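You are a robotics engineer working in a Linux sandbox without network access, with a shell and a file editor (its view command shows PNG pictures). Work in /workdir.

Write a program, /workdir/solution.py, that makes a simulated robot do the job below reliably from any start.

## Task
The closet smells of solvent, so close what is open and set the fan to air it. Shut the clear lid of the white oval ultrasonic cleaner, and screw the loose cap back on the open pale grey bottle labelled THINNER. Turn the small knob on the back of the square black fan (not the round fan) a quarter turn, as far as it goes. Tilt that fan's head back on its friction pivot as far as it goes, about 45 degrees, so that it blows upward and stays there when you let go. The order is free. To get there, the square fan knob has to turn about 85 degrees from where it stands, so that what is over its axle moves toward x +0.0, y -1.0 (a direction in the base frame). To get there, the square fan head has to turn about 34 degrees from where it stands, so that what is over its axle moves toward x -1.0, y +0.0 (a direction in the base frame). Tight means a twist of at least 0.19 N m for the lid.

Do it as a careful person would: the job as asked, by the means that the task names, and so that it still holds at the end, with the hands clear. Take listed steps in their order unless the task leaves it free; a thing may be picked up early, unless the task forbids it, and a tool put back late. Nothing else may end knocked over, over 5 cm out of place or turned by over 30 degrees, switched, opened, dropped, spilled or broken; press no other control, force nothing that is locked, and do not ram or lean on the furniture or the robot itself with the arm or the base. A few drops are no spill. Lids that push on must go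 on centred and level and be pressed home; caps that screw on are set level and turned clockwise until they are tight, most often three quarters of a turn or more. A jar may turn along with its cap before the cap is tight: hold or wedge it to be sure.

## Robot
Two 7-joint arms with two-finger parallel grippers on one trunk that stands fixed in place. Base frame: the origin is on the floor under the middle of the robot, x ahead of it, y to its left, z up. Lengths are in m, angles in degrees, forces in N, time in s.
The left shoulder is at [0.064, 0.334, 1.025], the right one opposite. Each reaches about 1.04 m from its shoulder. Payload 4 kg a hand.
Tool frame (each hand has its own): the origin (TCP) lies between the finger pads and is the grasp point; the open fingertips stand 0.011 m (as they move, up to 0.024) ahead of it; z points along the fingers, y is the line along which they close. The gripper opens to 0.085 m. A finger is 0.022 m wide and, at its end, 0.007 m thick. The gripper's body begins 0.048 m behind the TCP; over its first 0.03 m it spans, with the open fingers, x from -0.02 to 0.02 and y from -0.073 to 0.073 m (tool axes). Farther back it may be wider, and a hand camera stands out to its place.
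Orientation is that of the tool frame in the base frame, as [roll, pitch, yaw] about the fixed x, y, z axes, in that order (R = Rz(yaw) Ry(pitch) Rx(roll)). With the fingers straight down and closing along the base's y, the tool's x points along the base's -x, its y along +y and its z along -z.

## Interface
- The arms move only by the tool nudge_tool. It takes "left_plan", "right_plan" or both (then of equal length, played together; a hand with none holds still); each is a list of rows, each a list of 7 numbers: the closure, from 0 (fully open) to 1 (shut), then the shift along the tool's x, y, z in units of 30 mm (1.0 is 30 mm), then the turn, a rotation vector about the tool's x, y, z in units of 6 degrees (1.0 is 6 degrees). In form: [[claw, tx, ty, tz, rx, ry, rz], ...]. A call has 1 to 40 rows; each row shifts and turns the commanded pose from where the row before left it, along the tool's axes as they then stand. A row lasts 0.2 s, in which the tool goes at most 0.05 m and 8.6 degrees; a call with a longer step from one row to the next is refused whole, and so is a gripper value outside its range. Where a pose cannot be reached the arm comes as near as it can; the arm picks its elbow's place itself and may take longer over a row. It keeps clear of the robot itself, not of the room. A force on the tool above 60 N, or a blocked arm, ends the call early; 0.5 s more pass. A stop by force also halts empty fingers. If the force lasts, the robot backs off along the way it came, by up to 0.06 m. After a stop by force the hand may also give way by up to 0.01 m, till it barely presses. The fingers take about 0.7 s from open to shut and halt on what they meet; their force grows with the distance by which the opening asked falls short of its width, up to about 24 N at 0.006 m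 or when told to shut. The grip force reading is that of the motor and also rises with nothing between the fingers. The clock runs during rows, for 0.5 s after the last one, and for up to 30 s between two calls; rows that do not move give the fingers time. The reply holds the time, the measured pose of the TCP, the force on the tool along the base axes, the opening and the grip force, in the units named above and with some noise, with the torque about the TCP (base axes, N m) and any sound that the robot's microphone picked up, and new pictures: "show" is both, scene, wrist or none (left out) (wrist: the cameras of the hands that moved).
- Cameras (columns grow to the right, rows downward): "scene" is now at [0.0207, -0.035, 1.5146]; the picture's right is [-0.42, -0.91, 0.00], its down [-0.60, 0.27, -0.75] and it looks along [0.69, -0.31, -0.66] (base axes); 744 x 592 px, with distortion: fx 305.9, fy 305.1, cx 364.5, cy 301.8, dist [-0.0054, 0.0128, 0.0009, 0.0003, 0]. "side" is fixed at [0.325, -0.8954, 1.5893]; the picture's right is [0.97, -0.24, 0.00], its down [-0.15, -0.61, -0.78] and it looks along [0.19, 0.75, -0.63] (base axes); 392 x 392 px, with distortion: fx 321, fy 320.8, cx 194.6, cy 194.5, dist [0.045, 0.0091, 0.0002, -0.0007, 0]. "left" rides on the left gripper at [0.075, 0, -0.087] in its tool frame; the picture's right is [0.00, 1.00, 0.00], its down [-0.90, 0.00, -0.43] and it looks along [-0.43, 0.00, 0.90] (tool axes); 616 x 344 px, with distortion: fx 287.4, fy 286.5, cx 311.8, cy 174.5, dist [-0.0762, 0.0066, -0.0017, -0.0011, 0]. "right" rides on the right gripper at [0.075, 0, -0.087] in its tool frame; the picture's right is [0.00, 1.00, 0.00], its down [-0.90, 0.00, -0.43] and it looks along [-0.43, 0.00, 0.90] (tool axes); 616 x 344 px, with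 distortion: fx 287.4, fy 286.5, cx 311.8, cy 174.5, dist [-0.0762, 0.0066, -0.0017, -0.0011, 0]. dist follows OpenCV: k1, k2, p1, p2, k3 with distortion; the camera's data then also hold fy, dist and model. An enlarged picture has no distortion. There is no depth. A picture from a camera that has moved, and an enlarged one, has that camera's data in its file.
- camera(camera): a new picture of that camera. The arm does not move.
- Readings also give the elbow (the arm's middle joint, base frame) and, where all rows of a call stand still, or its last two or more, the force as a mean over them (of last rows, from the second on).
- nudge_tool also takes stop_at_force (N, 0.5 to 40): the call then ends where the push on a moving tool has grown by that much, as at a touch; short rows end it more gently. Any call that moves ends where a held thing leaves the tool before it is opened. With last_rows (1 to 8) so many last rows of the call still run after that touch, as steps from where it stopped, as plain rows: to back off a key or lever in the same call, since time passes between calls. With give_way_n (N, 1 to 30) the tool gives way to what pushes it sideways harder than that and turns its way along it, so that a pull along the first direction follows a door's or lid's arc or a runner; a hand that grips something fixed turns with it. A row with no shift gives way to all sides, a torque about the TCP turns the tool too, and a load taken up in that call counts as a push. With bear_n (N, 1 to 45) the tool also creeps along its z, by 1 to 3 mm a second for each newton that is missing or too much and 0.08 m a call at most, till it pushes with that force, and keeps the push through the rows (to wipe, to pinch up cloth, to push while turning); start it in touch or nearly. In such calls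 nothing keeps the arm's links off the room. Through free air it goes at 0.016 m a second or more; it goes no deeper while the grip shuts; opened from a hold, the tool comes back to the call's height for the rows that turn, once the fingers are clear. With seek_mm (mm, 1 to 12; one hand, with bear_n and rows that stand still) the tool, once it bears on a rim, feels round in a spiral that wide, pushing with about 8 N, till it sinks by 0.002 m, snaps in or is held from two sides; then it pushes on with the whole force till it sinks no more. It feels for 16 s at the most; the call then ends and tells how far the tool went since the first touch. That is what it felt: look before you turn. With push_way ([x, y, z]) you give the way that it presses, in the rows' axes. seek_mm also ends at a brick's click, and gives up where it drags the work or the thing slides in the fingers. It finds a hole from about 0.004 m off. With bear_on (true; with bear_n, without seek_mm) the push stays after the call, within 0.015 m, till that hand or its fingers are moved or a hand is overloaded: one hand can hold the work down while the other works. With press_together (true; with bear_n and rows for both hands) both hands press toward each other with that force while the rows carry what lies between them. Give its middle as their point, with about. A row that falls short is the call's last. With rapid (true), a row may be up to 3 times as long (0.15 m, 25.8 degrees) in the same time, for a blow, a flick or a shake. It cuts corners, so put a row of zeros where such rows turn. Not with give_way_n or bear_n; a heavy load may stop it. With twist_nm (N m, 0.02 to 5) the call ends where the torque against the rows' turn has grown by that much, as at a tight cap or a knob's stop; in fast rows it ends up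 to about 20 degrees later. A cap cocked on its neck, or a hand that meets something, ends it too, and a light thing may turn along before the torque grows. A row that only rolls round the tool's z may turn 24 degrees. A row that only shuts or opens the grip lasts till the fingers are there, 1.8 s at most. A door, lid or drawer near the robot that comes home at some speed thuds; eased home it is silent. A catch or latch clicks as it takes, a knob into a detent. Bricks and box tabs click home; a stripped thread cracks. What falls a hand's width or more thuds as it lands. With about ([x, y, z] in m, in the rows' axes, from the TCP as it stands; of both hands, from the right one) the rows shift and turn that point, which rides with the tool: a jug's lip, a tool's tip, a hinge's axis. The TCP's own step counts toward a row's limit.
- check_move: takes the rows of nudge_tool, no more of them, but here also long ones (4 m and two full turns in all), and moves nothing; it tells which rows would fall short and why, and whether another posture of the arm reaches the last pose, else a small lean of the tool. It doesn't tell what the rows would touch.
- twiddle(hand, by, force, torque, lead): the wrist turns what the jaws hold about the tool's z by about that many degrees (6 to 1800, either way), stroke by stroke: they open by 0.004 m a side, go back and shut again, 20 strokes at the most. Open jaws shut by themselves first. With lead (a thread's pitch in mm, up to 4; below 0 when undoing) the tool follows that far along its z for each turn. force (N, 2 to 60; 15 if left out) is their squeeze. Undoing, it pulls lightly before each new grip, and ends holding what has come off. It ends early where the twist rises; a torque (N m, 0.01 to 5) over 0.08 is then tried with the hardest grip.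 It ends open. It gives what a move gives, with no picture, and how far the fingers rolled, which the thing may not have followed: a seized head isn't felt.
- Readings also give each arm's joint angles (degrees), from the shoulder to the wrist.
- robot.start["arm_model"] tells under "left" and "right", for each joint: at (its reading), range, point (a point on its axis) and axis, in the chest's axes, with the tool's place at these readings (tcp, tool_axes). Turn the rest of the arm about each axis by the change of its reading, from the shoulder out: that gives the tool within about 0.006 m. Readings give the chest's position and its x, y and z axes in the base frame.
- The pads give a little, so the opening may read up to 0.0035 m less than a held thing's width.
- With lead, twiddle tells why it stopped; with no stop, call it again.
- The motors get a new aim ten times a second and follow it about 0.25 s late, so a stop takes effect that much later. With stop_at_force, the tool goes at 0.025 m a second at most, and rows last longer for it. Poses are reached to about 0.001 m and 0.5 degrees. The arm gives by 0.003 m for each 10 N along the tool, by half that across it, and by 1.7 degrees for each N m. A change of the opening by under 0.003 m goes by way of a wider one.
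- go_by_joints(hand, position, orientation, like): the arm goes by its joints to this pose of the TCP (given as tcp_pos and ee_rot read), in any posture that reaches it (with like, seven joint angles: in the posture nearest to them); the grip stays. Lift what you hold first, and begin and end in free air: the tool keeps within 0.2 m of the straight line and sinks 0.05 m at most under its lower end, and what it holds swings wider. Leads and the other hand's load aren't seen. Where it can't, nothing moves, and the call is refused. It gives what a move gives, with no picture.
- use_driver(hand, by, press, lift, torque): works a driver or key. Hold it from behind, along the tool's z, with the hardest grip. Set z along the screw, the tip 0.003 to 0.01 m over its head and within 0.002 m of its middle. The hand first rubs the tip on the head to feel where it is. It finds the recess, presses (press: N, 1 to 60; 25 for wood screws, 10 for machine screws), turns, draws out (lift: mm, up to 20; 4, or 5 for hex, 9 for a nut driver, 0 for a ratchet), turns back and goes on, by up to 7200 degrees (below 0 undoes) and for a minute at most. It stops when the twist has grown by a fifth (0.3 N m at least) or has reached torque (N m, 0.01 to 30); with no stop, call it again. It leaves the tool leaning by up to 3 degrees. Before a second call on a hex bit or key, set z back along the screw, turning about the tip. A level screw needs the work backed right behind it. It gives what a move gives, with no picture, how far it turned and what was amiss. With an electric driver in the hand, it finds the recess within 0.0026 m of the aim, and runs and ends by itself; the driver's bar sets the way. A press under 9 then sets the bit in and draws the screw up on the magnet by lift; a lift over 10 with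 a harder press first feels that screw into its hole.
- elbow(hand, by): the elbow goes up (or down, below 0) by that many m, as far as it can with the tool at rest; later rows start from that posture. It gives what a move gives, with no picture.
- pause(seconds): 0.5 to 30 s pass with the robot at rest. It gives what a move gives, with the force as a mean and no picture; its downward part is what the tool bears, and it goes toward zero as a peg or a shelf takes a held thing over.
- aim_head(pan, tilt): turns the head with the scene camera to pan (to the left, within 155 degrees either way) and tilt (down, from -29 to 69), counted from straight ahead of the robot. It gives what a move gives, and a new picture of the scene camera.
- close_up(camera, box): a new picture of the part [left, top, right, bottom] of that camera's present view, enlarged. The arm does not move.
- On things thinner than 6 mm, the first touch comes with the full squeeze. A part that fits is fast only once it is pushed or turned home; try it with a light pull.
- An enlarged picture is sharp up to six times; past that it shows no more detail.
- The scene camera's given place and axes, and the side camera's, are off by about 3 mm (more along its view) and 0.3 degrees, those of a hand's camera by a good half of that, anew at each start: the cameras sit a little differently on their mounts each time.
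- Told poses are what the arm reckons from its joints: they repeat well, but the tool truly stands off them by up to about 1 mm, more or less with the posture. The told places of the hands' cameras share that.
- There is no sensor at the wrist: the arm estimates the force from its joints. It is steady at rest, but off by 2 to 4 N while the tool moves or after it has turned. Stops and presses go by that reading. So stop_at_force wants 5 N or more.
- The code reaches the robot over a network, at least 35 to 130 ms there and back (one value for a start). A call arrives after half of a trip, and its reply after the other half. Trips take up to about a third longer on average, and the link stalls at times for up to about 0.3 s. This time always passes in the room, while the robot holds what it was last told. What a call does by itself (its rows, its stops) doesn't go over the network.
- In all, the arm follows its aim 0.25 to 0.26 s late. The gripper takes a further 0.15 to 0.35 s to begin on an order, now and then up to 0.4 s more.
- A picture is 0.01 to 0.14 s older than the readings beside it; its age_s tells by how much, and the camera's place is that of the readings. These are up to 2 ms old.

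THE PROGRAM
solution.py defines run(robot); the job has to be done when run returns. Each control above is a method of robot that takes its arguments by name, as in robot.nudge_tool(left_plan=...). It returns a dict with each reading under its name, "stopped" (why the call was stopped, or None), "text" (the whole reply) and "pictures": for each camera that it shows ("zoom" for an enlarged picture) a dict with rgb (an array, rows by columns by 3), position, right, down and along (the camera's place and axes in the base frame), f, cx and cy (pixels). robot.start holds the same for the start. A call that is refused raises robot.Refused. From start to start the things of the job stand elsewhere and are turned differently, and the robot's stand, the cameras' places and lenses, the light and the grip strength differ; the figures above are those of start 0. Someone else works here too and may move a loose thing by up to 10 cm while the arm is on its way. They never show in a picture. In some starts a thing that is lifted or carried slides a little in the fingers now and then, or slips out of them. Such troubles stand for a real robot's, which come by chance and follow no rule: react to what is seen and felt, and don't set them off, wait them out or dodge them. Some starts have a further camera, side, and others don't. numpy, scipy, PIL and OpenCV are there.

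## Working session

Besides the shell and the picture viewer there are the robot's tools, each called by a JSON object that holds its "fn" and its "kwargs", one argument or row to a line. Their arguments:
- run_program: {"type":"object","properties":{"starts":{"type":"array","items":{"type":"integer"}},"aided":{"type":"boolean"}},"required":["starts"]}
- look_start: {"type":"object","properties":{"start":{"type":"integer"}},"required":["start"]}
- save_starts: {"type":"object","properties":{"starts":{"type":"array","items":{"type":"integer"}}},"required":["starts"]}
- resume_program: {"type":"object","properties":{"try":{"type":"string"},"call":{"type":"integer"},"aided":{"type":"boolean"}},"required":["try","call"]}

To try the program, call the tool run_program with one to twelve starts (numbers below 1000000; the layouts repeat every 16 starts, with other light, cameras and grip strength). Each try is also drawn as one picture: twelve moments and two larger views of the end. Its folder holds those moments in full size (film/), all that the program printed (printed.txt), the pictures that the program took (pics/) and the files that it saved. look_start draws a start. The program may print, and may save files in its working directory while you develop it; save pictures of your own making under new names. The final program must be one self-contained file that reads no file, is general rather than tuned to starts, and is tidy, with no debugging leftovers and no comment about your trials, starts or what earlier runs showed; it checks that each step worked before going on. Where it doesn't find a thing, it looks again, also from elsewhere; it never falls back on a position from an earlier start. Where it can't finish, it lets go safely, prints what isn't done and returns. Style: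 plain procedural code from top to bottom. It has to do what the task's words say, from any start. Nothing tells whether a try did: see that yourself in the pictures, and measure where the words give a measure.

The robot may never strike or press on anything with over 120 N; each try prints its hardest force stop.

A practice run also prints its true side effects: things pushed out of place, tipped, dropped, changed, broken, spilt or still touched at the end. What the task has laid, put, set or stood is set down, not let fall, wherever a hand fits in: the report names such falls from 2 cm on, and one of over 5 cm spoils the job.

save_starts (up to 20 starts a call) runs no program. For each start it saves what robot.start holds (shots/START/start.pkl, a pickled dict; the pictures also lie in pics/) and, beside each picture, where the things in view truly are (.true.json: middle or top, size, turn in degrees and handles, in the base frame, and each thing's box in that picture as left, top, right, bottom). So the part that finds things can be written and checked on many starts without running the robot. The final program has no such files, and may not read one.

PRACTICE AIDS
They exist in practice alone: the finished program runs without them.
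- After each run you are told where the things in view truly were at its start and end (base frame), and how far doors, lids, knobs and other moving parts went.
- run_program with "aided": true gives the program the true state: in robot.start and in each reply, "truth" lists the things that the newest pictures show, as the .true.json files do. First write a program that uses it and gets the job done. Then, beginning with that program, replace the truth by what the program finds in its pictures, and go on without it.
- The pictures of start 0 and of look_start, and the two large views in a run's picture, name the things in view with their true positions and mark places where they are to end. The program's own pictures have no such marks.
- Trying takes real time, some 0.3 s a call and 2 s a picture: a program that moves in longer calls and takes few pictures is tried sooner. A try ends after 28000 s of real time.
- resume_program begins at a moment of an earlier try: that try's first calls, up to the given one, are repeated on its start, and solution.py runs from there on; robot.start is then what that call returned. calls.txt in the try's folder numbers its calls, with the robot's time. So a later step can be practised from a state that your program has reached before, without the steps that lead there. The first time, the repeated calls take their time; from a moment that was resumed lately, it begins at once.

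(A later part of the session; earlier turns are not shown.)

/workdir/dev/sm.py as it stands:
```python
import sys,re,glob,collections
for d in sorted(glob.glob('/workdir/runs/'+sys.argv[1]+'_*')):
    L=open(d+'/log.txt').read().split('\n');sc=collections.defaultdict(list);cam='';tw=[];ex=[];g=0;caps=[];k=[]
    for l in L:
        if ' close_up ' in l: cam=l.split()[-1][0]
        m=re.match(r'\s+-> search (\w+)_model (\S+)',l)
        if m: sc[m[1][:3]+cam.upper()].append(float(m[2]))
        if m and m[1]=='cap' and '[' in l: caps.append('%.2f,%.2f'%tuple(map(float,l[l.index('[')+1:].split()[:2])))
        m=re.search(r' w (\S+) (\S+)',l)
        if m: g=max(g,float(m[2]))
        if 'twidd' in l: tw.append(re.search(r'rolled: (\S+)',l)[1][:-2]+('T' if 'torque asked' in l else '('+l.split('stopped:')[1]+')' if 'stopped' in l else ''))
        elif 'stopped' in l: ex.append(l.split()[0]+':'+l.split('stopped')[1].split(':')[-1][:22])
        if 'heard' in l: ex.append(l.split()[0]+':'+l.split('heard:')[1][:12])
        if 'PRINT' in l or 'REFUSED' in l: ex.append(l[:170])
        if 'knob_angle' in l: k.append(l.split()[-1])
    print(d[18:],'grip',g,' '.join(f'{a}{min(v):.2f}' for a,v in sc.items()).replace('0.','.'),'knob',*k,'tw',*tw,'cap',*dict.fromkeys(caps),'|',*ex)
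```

{"fn": "run_program", "kwargs": {
  "starts": [11008,22017,33026,44021,55032,66042,77052,88061,99070,110079]
}}

```text
start 11008: the program ran to its end; ended at 349 s after 121 calls; force stops 0; side effects: none; picture: runs/021_start11008/film.png
truly, at the start (base frame, m): ultrasonic cleaner lid middle [0.868, -0.237, 0.99], turned to 94.0 degrees (shut 0.0, open 100.0); thinner bottle middle [0.546, 0.059, 0.894], turned -95.0 degrees; square fan knob middle [0.487, -0.479, 0.936], turned to 0.0 degrees (shut 0.0, open 90.0); square fan head middle [0.522, -0.52, 0.895], turned to 8.0 degrees (shut -30.0, open 45.0); tapered printer hood middle [0.706, 0.082, 1.104], turned -91.0 degrees; support raft middle [0.67, 0.125, 1.279], turned -90.0 degrees; parts tray middle [0.7, 0.094, 1.277], turned -91.0 degrees; tapered printer clean button middle [0.601, 0.053, 0.849], slid to -0.0 (shut 0.0, open 0.002); tapered printer print button middle [0.602, 0.088, 0.849], slid to -0.0 (shut 0.0, open 0.002); wash jar lid middle [0.672, -0.103, 0.887], turned -90.0 degrees; lid middle [0.45, 0.11, 0.811], turned -90.0 degrees; tapered printer power button middle [0.603, 0.123, 0.849], slid to -0.0 (shut 0.0, open 0.002); tapered printer middle [0.706, 0.082, 1.015], turned -91.0 degrees; drill bit card middle [0.805, -0.09, 1.304], turned -90.0 degrees; nozzle case middle [0.5, 0.158, 0.808], turned -102.0 degrees; plastic scraper middle [0.48, -0.159, 0.808], turned -148.0 degrees
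truly, at the end (base frame, m): ultrasonic cleaner lid middle [0.798, -0.237, 0.919], turned to -0.0 degrees (shut 0.0, open 100.0); thinner bottle middle [0.544, 0.06, 0.894], turned -95.0 degrees; square fan knob middle [0.464, -0.481, 0.907], turned to 90.0 degrees (shut 0.0, open 90.0); square fan head middle [0.519, -0.52, 0.896], turned to 44.9 degrees (shut -30.0, open 45.0); square fan rotor middle [0.517, -0.52, 0.895], turned to 2119129.6 degrees (shut 0.0, open 360.0); lid middle [0.544, 0.06, 0.98], turned 0.0 degrees; printed turret middle [0.454, 0.293, 0.816], turned -90.0 degrees; printed collar middle [0.467, 0.32, 0.809], turned 110.0 degrees; printed collar middle [0.441, 0.27, 0.808], turned 160.0 degrees; printed collar middle [0.496, 0.307, 0.814], turned 10.0 degrees; printed collar middle [0.46, 0.257, 0.812], turned 60.0 degrees; printed turret middle [0.489, 0.268, 0.818], turned -40.0 degrees; parts dish middle [0.478, 0.285, 0.808], turned -90.0 degrees; support raft middle [0.67, 0.125, 1.279], turned -90.0 degrees; support raft middle [0.715, 0.452, 1.259], turned -86.0 degrees; square fan middle [0.517, -0.52, 0.853], turned 93.0 degrees
truly, parts that move: ultrasonic cleaner lid turns from 0 (shut) to 100 (open) degrees: 94 at the start, -0 to 94 on the way, -0 at the end; square fan knob turns from 0 (shut) to 90 (open) degrees: 0 at the start, 0 to 90 on the way, 90 at the end; square fan head turns from -30 (shut) to 45 (open) degrees: 8 at the start, 4 to 45 on the way, 44.9 at the end; tapered printer clean button slides from 0 (shut) to 2 (open) mm: -0 at the start, -0 to -0 on the way, -0 at the end; tapered printer print button slides from 0 (shut) to 2 (open) mm: -0 at the start, -0 to -0 on the way, -0 at the end; tapered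 printer power button slides from 0 (shut) to 2 (open) mm: -0 at the start, -0 to -0 on the way, -0 at the end; ultrasonic cleaner start button slides from 0 (shut) to 2 (open) mm: -0 at the start, -0 to -0 on the way, -0 at the end; air pump power button slides from 0 (shut) to 2 (open) mm: -0 at the start, -0 to -0 on the way, -0 at the end

start 22017: the program ran to its end; ended at 339 s after 121 calls; force stops 0; side effects: none; picture: runs/021_start22017/film.png
truly, at the start (base frame, m): ultrasonic cleaner lid middle [0.869, -0.237, 0.99], turned to 94.0 degrees (shut 0.0, open 100.0); thinner bottle middle [0.522, 0.078, 0.894], turned -102.0 degrees; square fan knob middle [0.487, -0.479, 0.936], turned to 0.0 degrees (shut 0.0, open 90.0); square fan head middle [0.522, -0.52, 0.895], turned to 8.0 degrees (shut -30.0, open 45.0); support raft middle [0.69, 0.04, 1.294], turned -90.0 degrees; dust blower middle [0.535, -0.358, 0.832], turned -152.0 degrees; tapered printer hood middle [0.706, 0.082, 1.104], turned -91.0 degrees; support raft middle [0.67, 0.125, 1.279], turned -90.0 degrees; parts lifter middle [0.454, -0.326, 0.808], turned -166.0 degrees; nozzle gauge middle [0.658, -0.362, 0.894], turned -62.0 degrees; parts tray middle [0.7, 0.094, 1.277], turned -91.0 degrees; square fan middle [0.52, -0.52, 0.853], turned 90.0 degrees; plastic scraper middle [0.48, -0.159, 0.808], turned -148.0 degrees; lid middle [0.45, 0.11, 0.811], turned -90.0 degrees; tweezers middle [0.494, -0.274, 0.808], turned -146.0 degrees; yellow tweezers leg middle [0.498, -0.264, 0.808], turned to -0.0 degrees (shut 0.0, open 2.0)
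truly, at the end (base frame, m): ultrasonic cleaner lid middle [0.798, -0.237, 0.919], turned to -0.0 degrees (shut 0.0, open 100.0); thinner bottle middle [0.52, 0.077, 0.894], turned -104.0 degrees; square fan knob middle [0.466, -0.477, 0.907], turned to 90.0 degrees (shut 0.0, open 90.0); square fan head middle [0.519, -0.518, 0.896], turned to 44.9 degrees (shut -30.0, open 45.0); square fan rotor middle [0.518, -0.518, 0.895], turned to 2064530.5 degrees (shut 0.0, open 360.0); lid middle [0.52, 0.077, 0.98], turned -13.0 degrees; printed turret middle [0.454, 0.293, 0.816], turned -90.0 degrees; printed collar middle [0.467, 0.32, 0.809], turned 110.0 degrees; printed collar middle [0.441, 0.27, 0.808], turned 160.0 degrees; printed collar middle [0.496, 0.307, 0.814], turned 10.0 degrees; printed collar middle [0.46, 0.257, 0.812], turned 60.0 degrees; printed turret middle [0.489, 0.268, 0.818], turned -40.0 degrees; parts dish middle [0.478, 0.285, 0.808], turned -90.0 degrees; support raft middle [0.67, 0.125, 1.279], turned -90.0 degrees; support raft middle [0.715, 0.452, 1.259], turned -86.0 degrees; square fan middle [0.518, -0.518, 0.853], turned 91.0 degrees
truly, parts that move: ultrasonic cleaner lid turns from 0 (shut) to 100 (open) degrees: 94 at the start, -0 to 94 on the way, -0 at the end; square fan knob turns from 0 (shut) to 90 (open) degrees: 0 at the start, 0 to 90 on the way, 90 at the end; square fan head turns from -30 (shut) to 45 (open) degrees: 8 at the start, 5 to 45 on the way, 44.9 at the end; yellow tweezers leg turns from 0 (shut) to 2 (open) degrees: -0 at the start, -0 to -0 on the way, -0 at the end; ultrasonic cleaner start button slides from 0 (shut) to 2 (open) mm: -0 at the start, -0 to -0 on the way, -0 at the end; air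 pump power button slides from 0 (shut) to 2 (open) mm: -0 at the start, -0 to -0 on the way, -0 at the end; airbrush trigger slides from 0 (shut) to 3 (open) mm: -0 at the start, -0 to -0 on the way, -0 at the end; square fan rotor turns from 0 (shut) to 360 (open) degrees: -0 at the start, -0 to 2.06453e+06 on the way, 2.06453e+06 at the end

start 33026: the program ran to its end; ended at 348 s after 125 calls; force stops 0; side effects: none; picture: runs/021_start33026/film.png
truly, at the start (base frame, m): ultrasonic cleaner lid middle [0.868, -0.287, 0.99], turned to 94.0 degrees (shut 0.0, open 100.0); thinner bottle middle [0.545, 0.026, 0.894], turned -56.0 degrees; square fan knob middle [0.487, -0.529, 0.936], turned to 0.0 degrees (shut 0.0, open 90.0); square fan head middle [0.522, -0.57, 0.895], turned to 8.0 degrees (shut -30.0, open 45.0); support raft middle [0.69, -0.01, 1.294], turned -90.0 degrees; support raft middle [0.67, 0.075, 1.279], turned -90.0 degrees; tapered printer hood middle [0.706, 0.032, 1.104], turned -91.0 degrees; parts tray middle [0.7, 0.044, 1.277], turned -91.0 degrees; lid middle [0.45, 0.06, 0.811], turned -90.0 degrees; tapered printer clean button middle [0.601, 0.003, 0.849], slid to -0.0 (shut 0.0, open 0.002); plastic scraper middle [0.48, -0.209, 0.808], turned -148.0 degrees; tapered printer print button middle [0.602, 0.038, 0.849], slid to -0.0 (shut 0.0, open 0.002); wash jar lid middle [0.672, -0.153, 0.887], turned -90.0 degrees; tapered printer power button middle [0.603, 0.073, 0.849], slid to -0.0 (shut 0.0, open 0.002); nozzle case middle [0.5, 0.108, 0.808], turned -102.0 degrees; hand towel middle [0.498, -0.247, 0.803], its own corners [[0.402, -0.053, 0.805], [0.381, -0.412, 0.793], [0.583, -0.437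, 0.803], [0.606, -0.077, 0.803]], 100% lying open
truly, at the end (base frame, m): ultrasonic cleaner lid middle [0.798, -0.287, 0.919], turned to -0.0 degrees (shut 0.0, open 100.0); thinner bottle middle [0.545, 0.027, 0.894], turned -55.0 degrees; square fan knob middle [0.465, -0.53, 0.907], turned to 89.9 degrees (shut 0.0, open 90.0); square fan head middle [0.519, -0.569, 0.896], turned to 44.9 degrees (shut -30.0, open 45.0); square fan rotor middle [0.517, -0.569, 0.895], turned to 2155137.8 degrees (shut 0.0, open 360.0); support raft middle [0.715, 0.402, 1.259], turned -86.0 degrees; printed turret middle [0.454, 0.243, 0.816], turned -90.0 degrees; printed collar middle [0.467, 0.27, 0.809], turned 110.0 degrees; printed collar middle [0.496, 0.257, 0.814], turned 10.0 degrees; printed collar middle [0.441, 0.22, 0.808], turned 160.0 degrees; wrapped screen middle [0.595, 0.465, 0.883], turned -89.0 degrees; printed collar middle [0.46, 0.207, 0.812], turned 60.0 degrees; printed turret middle [0.489, 0.218, 0.818], turned -40.0 degrees; parts dish middle [0.478, 0.235, 0.808], turned -90.0 degrees; lid middle [0.545, 0.027, 0.981], turned 2.0 degrees; drying tray middle [0.725, 0.476, 1.235], turned -90.0 degrees
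truly, parts that move: ultrasonic cleaner lid turns from 0 (shut) to 100 (open) degrees: 94 at the start, -0 to 94 on the way, -0 at the end; square fan knob turns from 0 (shut) to 90 (open) degrees: 0 at the start, 0 to 89.9 on the way, 89.9 at the end; square fan head turns from -30 (shut) to 45 (open) degrees: 8 at the start, 3.5 to 45 on the way, 44.9 at the end; tapered printer clean button slides from 0 (shut) to 2 (open) mm: -0 at the start, -0 to -0 on the way, -0 at the end; tapered printer print button slides from 0 (shut) to 2 (open) mm: -0 at the start, -0 to -0 on the way, -0 at the end; tapered printer power button slides from 0 (shut) to 2 (open) mm: -0 at the start, -0 to -0 on the way, -0 at the end; ultrasonic cleaner start button slides from 0 (shut) to 2 (open) mm: -0 at the start, -0 to -0 on the way, -0 at the end; air pump power button slides from 0 (shut) to 2 (open) mm: -0 at the start, -0 to -0 on the way, -0 at the end

start 44021: the program crashed; ended at 348 s after 121 calls; force stops 0; side effects: none; picture: runs/021_start44021/film.png
truly, at the start (base frame, m): ultrasonic cleaner lid middle [0.868, -0.287, 0.99], turned to 94.0 degrees (shut 0.0, open 100.0); thinner bottle middle [0.544, -0.012, 0.894], turned 112.0 degrees; square fan knob middle [0.487, -0.529, 0.936], turned to 0.0 degrees (shut 0.0, open 90.0); square fan head middle [0.522, -0.57, 0.895], turned to 8.0 degrees (shut -30.0, open 45.0); tapered printer hood middle [0.706, 0.032, 1.104], turned -91.0 degrees; support raft middle [0.67, 0.075, 1.279], turned -90.0 degrees; support raft middle [0.69, -0.01, 1.294], turned -90.0 degrees; parts tray middle [0.7, 0.044, 1.277], turned -91.0 degrees; tapered printer clean button middle [0.601, 0.003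, 0.849], slid to -0.0 (shut 0.0, open 0.002); tapered printer print button middle [0.602, 0.038, 0.849], slid to -0.0 (shut 0.0, open 0.002); tapered printer power button middle [0.603, 0.073, 0.849], slid to -0.0 (shut 0.0, open 0.002); lid middle [0.45, 0.06, 0.811], turned -90.0 degrees; wash jar lid middle [0.672, -0.153, 0.887], turned -90.0 degrees; tapered printer middle [0.706, 0.032, 1.015], turned -91.0 degrees; nozzle case middle [0.5, 0.108, 0.808], turned -102.0 degrees; dust blower middle [0.534, -0.409, 0.832], turned -152.0 degrees
truly, at the end (base frame, m): ultrasonic cleaner lid middle [0.798, -0.287, 0.919], turned to -0.0 degrees (shut 0.0, open 100.0); thinner bottle middle [0.542, -0.013, 0.894], turned 109.0 degrees; square fan knob middle [0.465, -0.526, 0.908], turned to 90.0 degrees (shut 0.0, open 90.0); square fan head middle [0.519, -0.566, 0.896], turned to 44.9 degrees (shut -30.0, open 45.0); support raft middle [0.715, 0.402, 1.259], turned -86.0 degrees; printed turret middle [0.454, 0.243, 0.816], turned -90.0 degrees; printed collar middle [0.467, 0.27, 0.809], turned 110.0 degrees; printed collar middle [0.496, 0.257, 0.814], turned 10.0 degrees; printed collar middle [0.441, 0.22, 0.808], turned 160.0 degrees; wrapped screen middle [0.595, 0.465, 0.883], turned -89.0 degrees; printed collar middle [0.46, 0.207, 0.812], turned 60.0 degrees; printed turret middle [0.489, 0.218, 0.818], turned -40.0 degrees; parts dish middle [0.478, 0.235, 0.808], turned -90.0 degrees; drying tray middle [0.725, 0.476, 1.235], turned -90.0 degrees; wrapped steel tray middle [0.586, 0.47, 0.866], turned -90.0 degrees; support raft middle [0.7, 0.515, 1.248], turned -86.0 degrees
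truly, parts that move: ultrasonic cleaner lid turns from 0 (shut) to 100 (open) degrees: 94 at the start, -0 to 94 on the way, -0 at the end; square fan knob turns from 0 (shut) to 90 (open) degrees: 0 at the start, 0 to 90 on the way, 90 at the end; square fan head turns from -30 (shut) to 45 (open) degrees: 8 at the start, 4.7 to 45 on the way, 44.9 at the end; tapered printer clean button slides from 0 (shut) to 2 (open) mm: -0 at the start, -0 to -0 on the way, -0 at the end; tapered printer print button slides from 0 (shut) to 2 (open) mm: -0 at the start, -0 to -0 on the way, -0 at the end; tapered printer power button slides from 0 (shut) to 2 (open) mm: -0 at the start, -0 to -0 on the way, -0 at the end; ultrasonic cleaner start button slides from 0 (shut) to 2 (open) mm: -0 at the start, -0 to -0 on the way, -0 at the end; air pump power button slides from 0 (shut) to 2 (open) mm: -0 at the start, -0 to -0 on the way, -0 at the end
Traceback (most recent call last):
  File "solution.py", line 872, in run
    _run(robot)
    ~~~~^^^^^^^
  File "solution.py", line 815, in run
    let_go(robot)
    ~~~~~~^^^^^^^
  File "solution.py", line 858, in g
    v = f(*a, **k)
  File "solution.py", line 794, in let_go
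    park(robot, hand)
    ~~~~^^^^^^^^^^^^^
  File "solution.py", line 393, in park
    travel(robot, hand, PARKED[hand])
    ~~~~~~^^^^^^^^^^^^^^^^^^^^^^^^^^^
  File "solution.py", line 376, in travel
    act(robot, "go_by_joints", hand=hand, position=position.tolist(),
    ~~~^^^^^^^^^^^^^^^^^^^^^^^^^^^^^^^^^^^^^^^^^^^^^^^^^^^^^^^^^^^^^^
  File "solution.py", line 841, in act
    r = getattr(robot, control)(**k)
Refused: it found no way there; nothing moved

start 55032: the program ran to its end; ended at 342 s after 126 calls; force stops 0; side effects: none; picture: runs/021_start55032/film.png
truly, at the start (base frame, m): ultrasonic cleaner lid middle [0.818, -0.287, 0.99], turned to 94.0 degrees (shut 0.0, open 100.0); thinner bottle middle [0.465, 0.042, 0.894], turned 6.0 degrees; square fan knob middle [0.437, -0.529, 0.936], turned to 0.0 degrees (shut 0.0, open 90.0); square fan head middle [0.472, -0.57, 0.895], turned to 8.0 degrees (shut -30.0, open 45.0); tapered printer hood middle [0.656, 0.032, 1.104], turned -91.0 degrees; support raft middle [0.64, -0.01, 1.294], turned -90.0 degrees; support raft middle [0.62, 0.075, 1.279], turned -90.0 degrees; parts tray middle [0.65, 0.044, 1.277], turned -91.0 degrees; tapered printer clean button middle [0.551, 0.003, 0.849], slid to -0.0 (shut 0.0, open 0.002); tapered printer print button middle [0.552, 0.038, 0.849], slid to -0.0 (shut 0.0, open 0.002); wash jar lid middle [0.622, -0.153, 0.887], turned -90.0 degrees; drill bit card middle [0.755, -0.14, 1.304], turned -90.0 degrees; tapered printer middle [0.656, 0.032, 1.015], turned -91.0 degrees; tapered printer power button middle [0.553, 0.073, 0.849], slid to -0.0 (shut 0.0, open 0.002); dust blower middle [0.484, -0.409, 0.832], turned -152.0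 degrees; nozzle gauge middle [0.608, -0.412, 0.894], turned -62.0 degrees
truly, at the end (base frame, m): ultrasonic cleaner lid middle [0.748, -0.287, 0.919], turned to -0.0 degrees (shut 0.0, open 100.0); thinner bottle middle [0.466, 0.042, 0.894], turned 0.0 degrees; square fan knob middle [0.421, -0.526, 0.907], turned to 89.9 degrees (shut 0.0, open 90.0); square fan head middle [0.474, -0.567, 0.896], turned to 44.9 degrees (shut -30.0, open 45.0); square fan rotor middle [0.472, -0.567, 0.895], turned to 2076420.0 degrees (shut 0.0, open 360.0); support raft middle [0.665, 0.402, 1.259], turned -86.0 degrees; drying tray middle [0.675, 0.476, 1.235], turned -90.0 degrees; lid middle [0.466, 0.042, 0.981], turned -4.0 degrees; support raft middle [0.65, 0.515, 1.248], turned -86.0 degrees; wrapped screen middle [0.545, 0.465, 0.883], turned -89.0 degrees; printed collar middle [0.446, 0.257, 0.814], turned 10.0 degrees; printed collar middle [0.417, 0.27, 0.809], turned 110.0 degrees; printed turret middle [0.404, 0.243, 0.816], turned -90.0 degrees; wrapped steel tray middle [0.536, 0.47, 0.866], turned -90.0 degrees; printed turret middle [0.439, 0.218, 0.818], turned -40.0 degrees; support raft middle [0.62, 0.075, 1.279], turned -90.0 degrees
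truly, parts that move: ultrasonic cleaner lid turns from 0 (shut) to 100 (open) degrees: 94 at the start, -0 to 94 on the way, -0 at the end; square fan knob turns from 0 (shut) to 90 (open) degrees: 0 at the start, 0 to 90 on the way, 89.9 at the end; square fan head turns from -30 (shut) to 45 (open) degrees: 8 at the start, 6.7 to 45 on the way, 44.9 at the end; tapered printer clean button slides from 0 (shut) to 2 (open) mm: -0 at the start, -0 to -0 on the way, -0 at the end; tapered printer print button slides from 0 (shut) to 2 (open) mm: -0 at the start, -0 to -0 on the way, -0 at the end; tapered printer power button slides from 0 (shut) to 2 (open) mm: -0 at the start, -0 to -0 on the way, -0 at the end; ultrasonic cleaner start button slides from 0 (shut) to 2 (open) mm: -0 at the start, -0 to -0 on the way, -0 at the end; air pump power button slides from 0 (shut) to 2 (open) mm: -0 at the start, -0 to -0 on the way, -0 at the end

start 66042: the program ran to its end; ended at 353 s after 121 calls; force stops 0; side effects: none; picture: runs/021_start66042/film.png
truly, at the start (base frame, m): ultrasonic cleaner lid middle [0.918, -0.237, 0.99], turned to 94.0 degrees (shut 0.0, open 100.0); thinner bottle middle [0.562, 0.071, 0.894], turned 86.0 degrees; square fan knob middle [0.537, -0.479, 0.936], turned to 0.0 degrees (shut 0.0, open 90.0); square fan head middle [0.572, -0.52, 0.895], turned to 8.0 degrees (shut -30.0, open 45.0); support raft middle [0.74, 0.04, 1.294], turned -90.0 degrees; tapered printer hood middle [0.756, 0.082, 1.104], turned -91.0 degrees; support raft middle [0.72, 0.125, 1.279], turned -90.0 degrees; parts tray middle [0.75, 0.094, 1.277], turned -91.0 degrees; parts lifter middle [0.504, -0.326, 0.808], turned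 -166.0 degrees; tapered printer clean button middle [0.651, 0.053, 0.849], slid to -0.0 (shut 0.0, open 0.002); lid middle [0.5, 0.11, 0.811], turned -90.0 degrees; dust blower middle [0.585, -0.359, 0.832], turned -152.0 degrees; plastic scraper middle [0.53, -0.159, 0.808], turned -148.0 degrees; wash jar lid middle [0.722, -0.103, 0.887], turned -90.0 degrees; tapered printer print button middle [0.652, 0.088, 0.849], slid to -0.0 (shut 0.0, open 0.002); tapered printer power button middle [0.653, 0.123, 0.849], slid to -0.0 (shut 0.0, open 0.002)
truly, at the end (base frame, m): ultrasonic cleaner lid middle [0.848, -0.237, 0.919], turned to -0.0 degrees (shut 0.0, open 100.0); thinner bottle middle [0.562, 0.072, 0.894], turned 86.0 degrees; square fan knob middle [0.512, -0.479, 0.907], turned to 89.9 degrees (shut 0.0, open 90.0); square fan head middle [0.567, -0.518, 0.896], turned to 44.9 degrees (shut -30.0, open 45.0); square fan rotor middle [0.565, -0.518, 0.895], turned to 2143127.6 degrees (shut 0.0, open 360.0); lid middle [0.562, 0.072, 0.981], turned 0.0 degrees; printed turret middle [0.504, 0.293, 0.816], turned -90.0 degrees; printed collar middle [0.491, 0.27, 0.808], turned 160.0 degrees; printed collar middle [0.517, 0.32, 0.809], turned 110.0 degrees; printed collar middle [0.51, 0.257, 0.812], turned 60.0 degrees; printed collar middle [0.546, 0.307, 0.814], turned 10.0 degrees; printed turret middle [0.539, 0.268, 0.818], turned -40.0 degrees; parts dish middle [0.528, 0.285, 0.808], turned -90.0 degrees; square fan middle [0.565, -0.518, 0.853], turned 92.0 degrees; support raft middle [0.72, 0.125, 1.279], turned -90.0 degrees; support raft middle [0.765, 0.452, 1.259], turned -86.0 degrees
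truly, parts that move: ultrasonic cleaner lid turns from 0 (shut) to 100 (open) degrees: 94 at the start, -0 to 94 on the way, -0 at the end; square fan knob turns from 0 (shut) to 90 (open) degrees: 0 at the start, 0 to 90 on the way, 89.9 at the end; square fan head turns from -30 (shut) to 45 (open) degrees: 8 at the start, 1.9 to 45 on the way, 44.9 at the end; tapered printer clean button slides from 0 (shut) to 2 (open) mm: -0 at the start, -0 to -0 on the way, -0 at the end; tapered printer print button slides from 0 (shut) to 2 (open) mm: -0 at the start, -0 to -0 on the way, -0 at the end; tapered printer power button slides from 0 (shut) to 2 (open) mm: -0 at the start, -0 to -0 on the way, -0 at the end; ultrasonic cleaner start button slides from 0 (shut) to 2 (open) mm: -0 at the start, -0 to -0 on the way, -0 at the end; air pump power button slides from 0 (shut) to 2 (open) mm: -0 at the start, -0 to -0 on the way, -0 at the end

start 77052: the program ran to its end; ended at 342 s after 122 calls; force stops 0; side effects: none; picture: runs/021_start77052/film.png
truly, at the start (base frame, m): ultrasonic cleaner lid middle [0.868, -0.237, 0.99], turned to 94.0 degrees (shut 0.0, open 100.0); thinner bottle middle [0.529, 0.064, 0.894], turned 57.0 degrees; square fan knob middle [0.487, -0.479, 0.936], turned to 0.0 degrees (shut 0.0, open 90.0); square fan head middle [0.522, -0.52, 0.895], turned to 8.0 degrees (shut -30.0, open 45.0); support raft middle [0.69, 0.04, 1.294], turned -90.0 degrees; tapered printer hood middle [0.706, 0.082, 1.104], turned -91.0 degrees; support raft middle [0.67, 0.125, 1.279], turned -90.0 degrees; parts tray middle [0.7, 0.094, 1.277], turned -91.0 degrees; wash jar lid middle [0.672, -0.103, 0.887], turned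 -90.0 degrees; tapered printer clean button middle [0.601, 0.053, 0.849], slid to -0.0 (shut 0.0, open 0.002); tapered printer print button middle [0.602, 0.088, 0.849], slid to -0.0 (shut 0.0, open 0.002); plastic scraper middle [0.48, -0.159, 0.808], turned -148.0 degrees; drill bit card middle [0.805, -0.09, 1.304], turned -90.0 degrees; lid middle [0.45, 0.11, 0.811], turned -90.0 degrees; tapered printer power button middle [0.603, 0.123, 0.849], slid to -0.0 (shut 0.0, open 0.002); tapered printer middle [0.706, 0.082, 1.015], turned -91.0 degrees
truly, at the end (base frame, m): ultrasonic cleaner lid middle [0.798, -0.237, 0.919], turned to -0.0 degrees (shut 0.0, open 100.0); thinner bottle middle [0.528, 0.065, 0.894], turned 58.0 degrees; square fan knob middle [0.466, -0.475, 0.907], turned to 90.0 degrees (shut 0.0, open 90.0); square fan head middle [0.521, -0.514, 0.896], turned to 44.9 degrees (shut -30.0, open 45.0); square fan rotor middle [0.519, -0.514, 0.895], turned to 2049286.8 degrees (shut 0.0, open 360.0); lid middle [0.528, 0.065, 0.981], turned 1.0 degrees; printed turret middle [0.454, 0.293, 0.816], turned -90.0 degrees; printed collar middle [0.467, 0.32, 0.809], turned 110.0 degrees; printed collar middle [0.441, 0.27, 0.808], turned 160.0 degrees; printed collar middle [0.496, 0.307, 0.814], turned 10.0 degrees; printed collar middle [0.46, 0.257, 0.812], turned 60.0 degrees; printed turret middle [0.489, 0.268, 0.818], turned -40.0 degrees; parts dish middle [0.478, 0.285, 0.808], turned -90.0 degrees; support raft middle [0.67, 0.125, 1.279], turned -90.0 degrees; support raft middle [0.715, 0.452, 1.259], turned -86.0 degrees; square fan middle [0.519, -0.514, 0.853], turned 93.0 degrees
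truly, parts that move: ultrasonic cleaner lid turns from 0 (shut) to 100 (open) degrees: 94 at the start, -0 to 94 on the way, -0 at the end; square fan knob turns from 0 (shut) to 90 (open) degrees: 0 at the start, 0 to 90 on the way, 90 at the end; square fan head turns from -30 (shut) to 45 (open) degrees: 8 at the start, 3.3 to 45 on the way, 44.9 at the end; tapered printer clean button slides from 0 (shut) to 2 (open) mm: -0 at the start, -0 to -0 on the way, -0 at the end; tapered printer print button slides from 0 (shut) to 2 (open) mm: -0 at the start, -0 to -0 on the way, -0 at the end; tapered printer power button slides from 0 (shut) to 2 (open) mm: -0 at the start, -0 to -0 on the way, -0 at the end; ultrasonic cleaner start button slides from 0 (shut) to 2 (open) mm: -0 at the start, -0 to -0 on the way, -0 at the end; air pump power button slides from 0 (shut) to 2 (open) mm: -0 at the start, -0 to -0 on the way, -0 at the end

start 88061: the program ran to its end; ended at 348 s after 122 calls; force stops 0; side effects: none; picture: runs/021_start88061/film.png
truly, at the start (base frame, m): ultrasonic cleaner lid middle [0.868, -0.237, 0.99], turned to 94.0 degrees (shut 0.0, open 100.0); thinner bottle middle [0.537, 0.045, 0.894], turned 112.0 degrees; square fan knob middle [0.487, -0.479, 0.936], turned to 0.0 degrees (shut 0.0, open 90.0); square fan head middle [0.522, -0.52, 0.895], turned to 8.0 degrees (shut -30.0, open 45.0); support raft middle [0.715, 0.452, 1.259], turned -86.0 degrees; support raft middle [0.7, 0.565, 1.248], turned -86.0 degrees; drying tray middle [0.725, 0.526, 1.235], turned -90.0 degrees; wrapped screen middle [0.595, 0.515, 0.883], turned -89.0 degrees; wrapped steel tray middle [0.586, 0.52, 0.866], turned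 -90.0 degrees; steel tray middle [0.575, 0.515, 0.85], turned -89.0 degrees; wrapped deep tray middle [0.548, 0.504, 0.827], turned -85.0 degrees; printed collar middle [0.467, 0.32, 0.809], turned 110.0 degrees; printed turret middle [0.454, 0.293, 0.816], turned -90.0 degrees; wrapped shallow tray middle [0.518, 0.5, 0.807], turned -88.0 degrees; printed collar middle [0.496, 0.307, 0.814], turned 10.0 degrees; square printer hood middle [0.772, 0.524, 1.087], turned -90.0 degrees
truly, at the end (base frame, m): ultrasonic cleaner lid middle [0.798, -0.237, 0.919], turned to -0.0 degrees (shut 0.0, open 100.0); thinner bottle middle [0.536, 0.043, 0.894], turned 107.0 degrees; square fan knob middle [0.464, -0.48, 0.907], turned to 90.0 degrees (shut 0.0, open 90.0); square fan head middle [0.518, -0.519, 0.896], turned to 44.9 degrees (shut -30.0, open 45.0); square fan rotor middle [0.517, -0.519, 0.895], turned to 2023932.3 degrees (shut 0.0, open 360.0); printed turret middle [0.454, 0.293, 0.816], turned -90.0 degrees; printed collar middle [0.467, 0.32, 0.809], turned 110.0 degrees; printed collar middle [0.441, 0.27, 0.808], turned 160.0 degrees; printed collar middle [0.496, 0.307, 0.814], turned 10.0 degrees; printed collar middle [0.46, 0.257, 0.812], turned 60.0 degrees; lid middle [0.536, 0.043, 0.981], turned -4.0 degrees; printed turret middle [0.489, 0.268, 0.818], turned -40.0 degrees; parts dish middle [0.478, 0.285, 0.808], turned -90.0 degrees; support raft middle [0.67, 0.125, 1.279], turned -90.0 degrees; support raft middle [0.715, 0.452, 1.259], turned -86.0 degrees; square fan middle [0.517, -0.519, 0.853], turned 93.0 degrees
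truly, parts that move: ultrasonic cleaner lid turns from 0 (shut) to 100 (open) degrees: 94 at the start, -0 to 94 on the way, -0 at the end; square fan knob turns from 0 (shut) to 90 (open) degrees: 0 at the start, 0 to 90 on the way, 90 at the end; square fan head turns from -30 (shut) to 45 (open) degrees: 8 at the start, 4 to 45 on the way, 44.9 at the end; ultrasonic cleaner start button slides from 0 (shut) to 2 (open) mm: -0 at the start, -0 to -0 on the way, -0 at the end; air pump power button slides from 0 (shut) to 2 (open) mm: -0 at the start, -0 to -0 on the way, -0 at the end; square fan rotor turns from 0 (shut) to 360 (open) degrees: -0 at the start, -0 to 2.02393e+06 on the way, 2.02393e+06 at the end; yellow tweezers leg turns from 0 (shut) to 2 (open) degrees: -0 at the start, -0 to -0 on the way, -0 at the end; tapered printer power button slides from 0 (shut) to 2 (open) mm: -0 at the start, -0 to -0 on the way, -0 at the end

start 99070: the program ran to its end; ended at 347 s after 122 calls; force stops 0; side effects: none; picture: runs/021_start99070/film.png
truly, at the start (base frame, m): ultrasonic cleaner lid middle [0.868, -0.287, 0.99], turned to 94.0 degrees (shut 0.0, open 100.0); thinner bottle middle [0.518, -0.009, 0.894], turned 135.0 degrees; square fan knob middle [0.487, -0.529, 0.936], turned to 0.0 degrees (shut 0.0, open 90.0); square fan head middle [0.522, -0.57, 0.895], turned to 8.0 degrees (shut -30.0, open 45.0); support raft middle [0.67, 0.075, 1.279], turned -90.0 degrees; support raft middle [0.69, -0.01, 1.294], turned -90.0 degrees; parts tray middle [0.7, 0.044, 1.277], turned -91.0 degrees; tapered printer hood middle [0.706, 0.032, 1.104], turned -91.0 degrees; dust blower middle [0.534, -0.409, 0.832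], turned -152.0 degrees; parts lifter middle [0.454, -0.376, 0.808], turned -166.0 degrees; square fan middle [0.52, -0.57, 0.853], turned 90.0 degrees; nozzle gauge middle [0.658, -0.412, 0.894], turned -62.0 degrees; tweezers middle [0.494, -0.324, 0.808], turned -146.0 degrees; yellow tweezers leg middle [0.498, -0.315, 0.808], turned to -0.0 degrees (shut 0.0, open 2.0); lid middle [0.45, 0.06, 0.811], turned -90.0 degrees; tapered printer clean button middle [0.601, 0.003, 0.849], slid to -0.0 (shut 0.0, open 0.002)
truly, at the end (base frame, m): ultrasonic cleaner lid middle [0.798, -0.287, 0.919], turned to -0.0 degrees (shut 0.0, open 100.0); thinner bottle middle [0.516, -0.009, 0.894], turned 138.0 degrees; square fan knob middle [0.466, -0.531, 0.907], turned to 90.0 degrees (shut 0.0, open 90.0); square fan head middle [0.519, -0.572, 0.896], turned to 44.9 degrees (shut -30.0, open 45.0); square fan rotor middle [0.518, -0.572, 0.895], turned to 2096331.7 degrees (shut 0.0, open 360.0); support raft middle [0.715, 0.402, 1.259], turned -86.0 degrees; printed turret middle [0.454, 0.243, 0.816], turned -90.0 degrees; printed collar middle [0.467, 0.27, 0.809], turned 110.0 degrees; printed collar middle [0.496, 0.257, 0.814], turned 10.0 degrees; printed collar middle [0.441, 0.22, 0.808], turned 160.0 degrees; wrapped screen middle [0.595, 0.465, 0.883], turned -89.0 degrees; printed collar middle [0.46, 0.207, 0.812], turned 60.0 degrees; printed turret middle [0.489, 0.218, 0.818], turned -40.0 degrees; parts dish middle [0.478, 0.235, 0.808], turned -90.0 degrees; drying tray middle [0.725, 0.476, 1.235], turned -90.0 degrees; wrapped steel tray middle [0.586, 0.47, 0.866], turned -90.0 degrees
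truly, parts that move: ultrasonic cleaner lid turns from 0 (shut) to 100 (open) degrees: 94 at the start, -0 to 94 on the way, -0 at the end; square fan knob turns from 0 (shut) to 90 (open) degrees: 0 at the start, 0 to 90 on the way, 90 at the end; square fan head turns from -30 (shut) to 45 (open) degrees: 8 at the start, 6.4 to 45 on the way, 44.9 at the end; yellow tweezers leg turns from 0 (shut) to 2 (open) degrees: -0 at the start, -0 to -0 on the way, -0 at the end; tapered printer clean button slides from 0 (shut) to 2 (open) mm: -0 at the start, -0 to -0 on the way, -0 at the end; ultrasonic cleaner start button slides from 0 (shut) to 2 (open) mm: -0 at the start, -0 to -0 on the way, -0 at the end; air pump power button slides from 0 (shut) to 2 (open) mm: -0 at the start, -0 to -0 on the way, -0 at the end; square fan rotor turns from 0 (shut) to 360 (open) degrees: -0 at the start, -0 to 2.09633e+06 on the way, 2.09633e+06 at the end

start 110079: the program ran to its end; ended at 341 s after 122 calls; force stops 0; side effects: none; picture: runs/021_start110079/film.png
truly, at the start (base frame, m): ultrasonic cleaner lid middle [0.869, -0.287, 0.99], turned to 94.0 degrees (shut 0.0, open 100.0); thinner bottle middle [0.526, 0.004, 0.894], turned -3.0 degrees; square fan knob middle [0.487, -0.529, 0.936], turned to 0.0 degrees (shut 0.0, open 90.0); square fan head middle [0.522, -0.57, 0.895], turned to 8.0 degrees (shut -30.0, open 45.0); support raft middle [0.67, 0.075, 1.279], turned -90.0 degrees; tapered printer hood middle [0.706, 0.032, 1.104], turned -91.0 degrees; support raft middle [0.69, -0.01, 1.294], turned -90.0 degrees; parts tray middle [0.7, 0.044, 1.277], turned -91.0 degrees; tapered printer clean button middle [0.601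, 0.003, 0.849], slid to -0.0 (shut 0.0, open 0.002); tapered printer print button middle [0.602, 0.038, 0.849], slid to -0.0 (shut 0.0, open 0.002); tapered printer power button middle [0.603, 0.073, 0.849], slid to -0.0 (shut 0.0, open 0.002); lid middle [0.45, 0.06, 0.811], turned -90.0 degrees; dust blower middle [0.535, -0.408, 0.832], turned -152.0 degrees; tapered printer middle [0.706, 0.032, 1.015], turned -91.0 degrees; parts lifter middle [0.454, -0.376, 0.808], turned -166.0 degrees; nozzle case middle [0.5, 0.108, 0.808], turned -102.0 degrees
truly, at the end (base frame, m): ultrasonic cleaner lid middle [0.798, -0.287, 0.919], turned to -0.0 degrees (shut 0.0, open 100.0); thinner bottle middle [0.525, 0.001, 0.894], turned -8.0 degrees; square fan knob middle [0.471, -0.527, 0.907], turned to 90.0 degrees (shut 0.0, open 90.0); square fan head middle [0.524, -0.567, 0.896], turned to 44.9 degrees (shut -30.0, open 45.0); square fan rotor middle [0.523, -0.567, 0.895], turned to 2055892.5 degrees (shut 0.0, open 360.0); support raft middle [0.715, 0.402, 1.259], turned -86.0 degrees; printed turret middle [0.454, 0.243, 0.816], turned -90.0 degrees; printed collar middle [0.467, 0.27, 0.809], turned 110.0 degrees; printed collar middle [0.496, 0.257, 0.814], turned 10.0 degrees; printed collar middle [0.441, 0.22, 0.808], turned 160.0 degrees; wrapped screen middle [0.595, 0.465, 0.883], turned -89.0 degrees; printed collar middle [0.46, 0.207, 0.812], turned 60.0 degrees; printed turret middle [0.489, 0.218, 0.818], turned -40.0 degrees; parts dish middle [0.478, 0.235, 0.808], turned -90.0 degrees; drying tray middle [0.725, 0.476, 1.235], turned -90.0 degrees; wrapped steel tray middle [0.586, 0.47, 0.866], turned -90.0 degrees
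truly, parts that move: ultrasonic cleaner lid turns from 0 (shut) to 100 (open) degrees: 94 at the start, -0 to 94 on the way, -0 at the end; square fan knob turns from 0 (shut) to 90 (open) degrees: 0 at the start, 0 to 90 on the way, 90 at the end; square fan head turns from -30 (shut) to 45 (open) degrees: 8 at the start, 6.7 to 45 on the way, 44.9 at the end; tapered printer clean button slides from 0 (shut) to 2 (open) mm: -0 at the start, -0 to -0 on the way, -0 at the end; tapered printer print button slides from 0 (shut) to 2 (open) mm: -0 at the start, -0 to -0 on the way, -0 at the end; tapered printer power button slides from 0 (shut) to 2 (open) mm: -0 at the start, -0 to -0 on the way, -0 at the end; ultrasonic cleaner start button slides from 0 (shut) to 2 (open) mm: -0 at the start, -0 to -0 on the way, -0 at the end; air pump power button slides from 0 (shut) to 2 (open) mm: -0 at the start, -0 to -0 on the way, -0 at the end
```

```bash
cd /workdir/dev; python3 sm.py 021
```

```text
start110079 grip 36.1 cleS.68 cleR.81 fanS.95 fanR.95 botS.86 capS.81 capL.79 botR.71 necL.70 necR.89 knob 3.4 89.1 tw 50 50 50 50 50 2T 2T 2T cap 0.45,0.07 0.45,0.06 0.50,0.01 | 17: thud
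start11008 grip 32.2 cleS.67 cleR.86 fanS.95 fanR.96 botS.94 capS.84 capL.86 botR.69 necL.92 necR.79 knob 0.1 91.8 tw 50 50 50 50 50 2T 2T 2T cap 0.45,0.11 0.52,0.06 | 16: thud 78: the force on the tool
start22017 grip 31.1 cleS.67 cleR.84 fanS.95 fanR.96 botS.82 capS.87 capL.89 botR.72 necL.69 necR.81 knob 2.8 93.0 tw 50 50 50 50 50 2T 2T 2T cap 0.45,0.11 0.50,0.08 | 16: thud 78: the force on the tool
start33026 grip 26.3 cleS.70 cleR.83 fanS.95 fanR.94 botS.84 capS.74 capL.67 botR.72 necL.71 necR.80 knob 1.4 91.7 tw 50 50 50 50 50 2T 2T 2T cap 0.45,0.06 0.52,0.03 | 16: thud 78: the force on the tool 82: the force on the tool
start44021 grip 35.2 cleS.62 cleR.86 fanS.95 fanR.96 botS.86 capS.74 capL.84 botR.64 necL.79 necR.68 knob -1.6 92.1 tw 50 50 50 50 50 2T 2T 2T cap 0.45,0.06 0.52,-0.01 | 17: thud 121 go_by_joints REFUSED it found no way there; nothing moved
start55032 grip 29.3 cleS.58 cleR.88 fanS.91 fanR.96 botS.77 capS.81 capL.84 botR.78 necL.59 necR.75 knob 0.7 91.5 tw 50 50 50 50 50 2T 2T 1T cap 0.40,0.06 0.44,0.04 | 17: thud 79: the force on the tool 83: the force on the tool
start66042 grip 23.0 cleS.65 cleR.81 fanS.95 fanR.94 botS.83 capS.75 capL.77 botR.72 necL.78 necR.77 knob 0.1 91.3 tw 50 50 50 50 50 1T 2T 1T cap 0.50,0.12 0.50,0.11 0.54,0.07 | 16: thud 78: the force on the tool
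start77052 grip 39.0 cleS.68 cleR.85 fanS.90 fanR.94 botS.76 capS.84 capL.82 botR.67 necL.70 necR.74 knob 0.3 91.6 tw 50 50 50 50 50 2T 2T 1T cap 0.46,0.11 0.45,0.11 0.50,0.06 | 17: thud 79: the force on the tool
start88061 grip 34.0 cleS.57 cleR.86 fanS.94 fanR.95 botS.91 capS.82 capL.84 botR.70 necL.86 necR.83 knob -0.1 91.7 tw 50 50 50 50 50 11T 2T 1T cap 0.46,0.11 0.45,0.11 0.51,0.04 | 17: thud
start99070 grip 27.1 cleS.68 cleR.84 fanS.95 fanR.97 botS.90 capS.73 capL.82 botR.65 necL.92 necR.81 knob 1.7 90.9 tw 50 50 50 50 50 2T 1T 2T cap 0.45,0.06 0.49,-0.01 | 17: thud 79: the force on the tool
```

```bash
cd /workdir; tail -14 runs/021_start44021/log.txt | cut -c1-200; echo; tail -8 runs/021_start99070/log.txt | cut -c1-200; for d in runs/021_*; do grep -E "search cleaner" $d/log.txt | awk '{printf "%s ", $4} END {print $(NF-1), $NF}'; done
```

```text
109 nudge l 1 t 315.5 p [0.5225, -0.0102, 0.9974] r [180.0, -0.2, -141.9] F [-0.4, 0.7, -1.6] Mz -0.16 0.08 w 0.0456 0.0 q [25, 40, -23, 59, 15, 82, 96]
110 twidd l 0 t 328.2 p [0.522, -0.0094, 0.9984] r [179.7, -0.2, -144.7] F [1.3, 1.5, -1.1] Mz -0.23 0.18 w 0.0456 0.2 q [25, 41, -24, 58, 15, 83, 98] fingers rolled: 2.0 strokes: 2 stopped: the twist
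111 nudge l 1 t 329.7 p [0.522, -0.0094, 0.9984] r [179.6, -0.2, -144.7] F [1.5, 1.0, -0.7] Mz -0.27 0.24 w 0.0675 0.0 q [25, 41, -24, 58, 15, 83, 98]
112 nudge l 4 t 331.1 p [0.5222, -0.0093, 1.0582] r [179.7, -0.2, -144.7] F [0.4, 1.9, -1.0] Mz -0.14 0.17 w 0.0675 0.1 q [26, 40, -24, 48, 15, 93, 100]
113 nudge l 1 t 331.9 p [0.5228, -0.0102, 1.0801] r [179.7, -0.2, -144.7] F [0.0, 0.7, -2.1] Mz -0.11 0.23 w 0.0675 0.2 q [27, 40, -24, 43, 15, 98, 100]
114 nudge r 7 t 333.9 p [0.5418, -0.0145, 0.8765] r [-179.1, -75.1, 60.4] F [-1.3, -2.7, -3.2] Mz -0.01 -0.19 w 0.0538 32.1 q [3, 54, -7, 125, 52, -70, 3]
== let_go
115 go_by l 0 t 336.7 p [0.3998, 0.3201, 1.1504] r [180.0, 0.2, -135.0] F [1.1, 0.7, -1.5] Mz -0.24 0.08 w 0.0675 0.0 q [0, 3, -2, 83, 0, 92, 133]
116 nudge r 1 t 338.1 p [0.5418, -0.0145, 0.8766] r [-179.3, -75.1, 60.6] F [-0.6, -3.4, -3.2] Mz 0.08 -0.22 w 0.0764 0.1 q [3, 54, -7, 125, 52, -70, 3]
117 nudge r 5 t 339.7 p [0.5137, -0.0653, 0.8928] r [-179.5, -75.1, 60.7] F [-1.3, -3.5, -3.8] Mz 0.12 -0.23 w 0.0764 0.1 q [-3, 51, -5, 131, 60, -73, 5]
118 nudge r 5 t 341.3 p [0.5141, -0.0656, 1.0797] r [-179.1, -75.0, 60.5] F [-0.5, -3.2, -2.6] Mz 0.15 -0.18 w 0.0764 0.0 q [-6, 19, -8, 127, 73, -58, -32]
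119 go_by r 0 t 343.7 p [0.4025, -0.1601, 1.2268] r [128.5, -64.5, 121.1] F [-0.8, -1.2, -1.7] Mz 0.05 -0.2 w 0.0764 0.0 q [-23, -5, 1, 120, 104, -84, -44]
120 go_by r 0 t 347.8 p [0.5428, -0.4482, 1.3179] r [98.3, -42.9, 77.6] F [-1.6, 0.2, -0.9] Mz 0.13 -0.31 w 0.0764 0.1 q [-27, -14, -1, 119, 67, -20, -17]
121 go_by_joints REFUSED it found no way there; nothing moved

115 go_by l 0 t 328.4 p [0.3996, 0.3205, 1.1496] r [-179.9, 0.0, -134.8] F [1.5, 2.1, 2.1] Mz 0.06 -0.2 w 0.0675 0.1 q [0, 3, -1, 83, 0, 92, 133]
116 nudge r 1 t 329.6 p [0.5159, -0.0096, 0.8752] r [-179.4, -74.7, 63.6] F [-0.3, 2.5, 5.8] Mz -0.22 -0.03 w 0.0753 0.1 q [2, 54, -8, 127, 54, -70, 5]
117 nudge r 5 t 331.2 p [0.4911, -0.0622, 0.8911] r [-179.5, -74.7, 63.6] F [0.6, 1.3, 4.9] Mz -0.09 -0.12 w 0.0753 0.0 q [-4, 52, -5, 133, 63, -72, 7]
118 nudge r 5 t 332.8 p [0.4909, -0.0618, 1.0808] r [-179.4, -74.5, 63.5] F [-0.3, 2.9, 5.3] Mz -0.33 -0.1 w 0.0753 0.0 q [-7, 18, -8, 128, 77, -60, -33]
119 go_by r 0 t 335.1 p [0.4023, -0.1602, 1.2271] r [128.7, -64.3, 120.9] F [1.9, 1.5, 5.1] Mz 0.16 -0.24 w 0.0753 0.0 q [-23, -5, 1, 120, 105, -84, -45]
120 go_by r 0 t 339.1 p [0.5425, -0.4476, 1.318] r [98.4, -43.1, 77.6] F [-2.2, 1.1, 4.9] Mz -0.08 0.1 w 0.0753 0.1 q [-27, -15, -1, 119, 67, -20, -17]
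121 go_by r 0 t 343.5 p [0.3638, -0.5805, 1.1357] r [148.5, -21.0, 2.1] F [-2.6, -1.2, 3.9] Mz 0.33 -0.03 w 0.0753 0.0 q [-22, -11, 2, 111, 26, 50, 9]
122 go_by r 0 t 346.8 p [0.4202, -0.5505, 1.1795] r [-179.9, -0.1, -0.2] F [-0.1, -1.7, 5.0] Mz -0.06 -0.08 w 0.0753 0.1 q [-31, 15, 1, 63, 0, 100, 31]
0.89 0.92 0.81 0.68 0.761 3.6027]
0.87 0.89 0.86 0.67 0.5816 3.6798]
0.88 0.86 0.84 0.67 0.8568 3.5521]
0.87 0.88 0.83 0.7 0.5058 3.2511]
0.79 0.79 0.86 0.62 0.2388 3.7653]
0.79 0.78 0.88 0.58 0.0823 4.2914]
0.8 0.84 0.81 0.65 0.0943 3.1281]
0.86 0.91 0.85 0.68 0.6783 3.7008]
0.81 0.86 0.86 0.57 1.1619 2.7833]
0.87 0.89 0.84 0.68 0.7869 3.7468]
```

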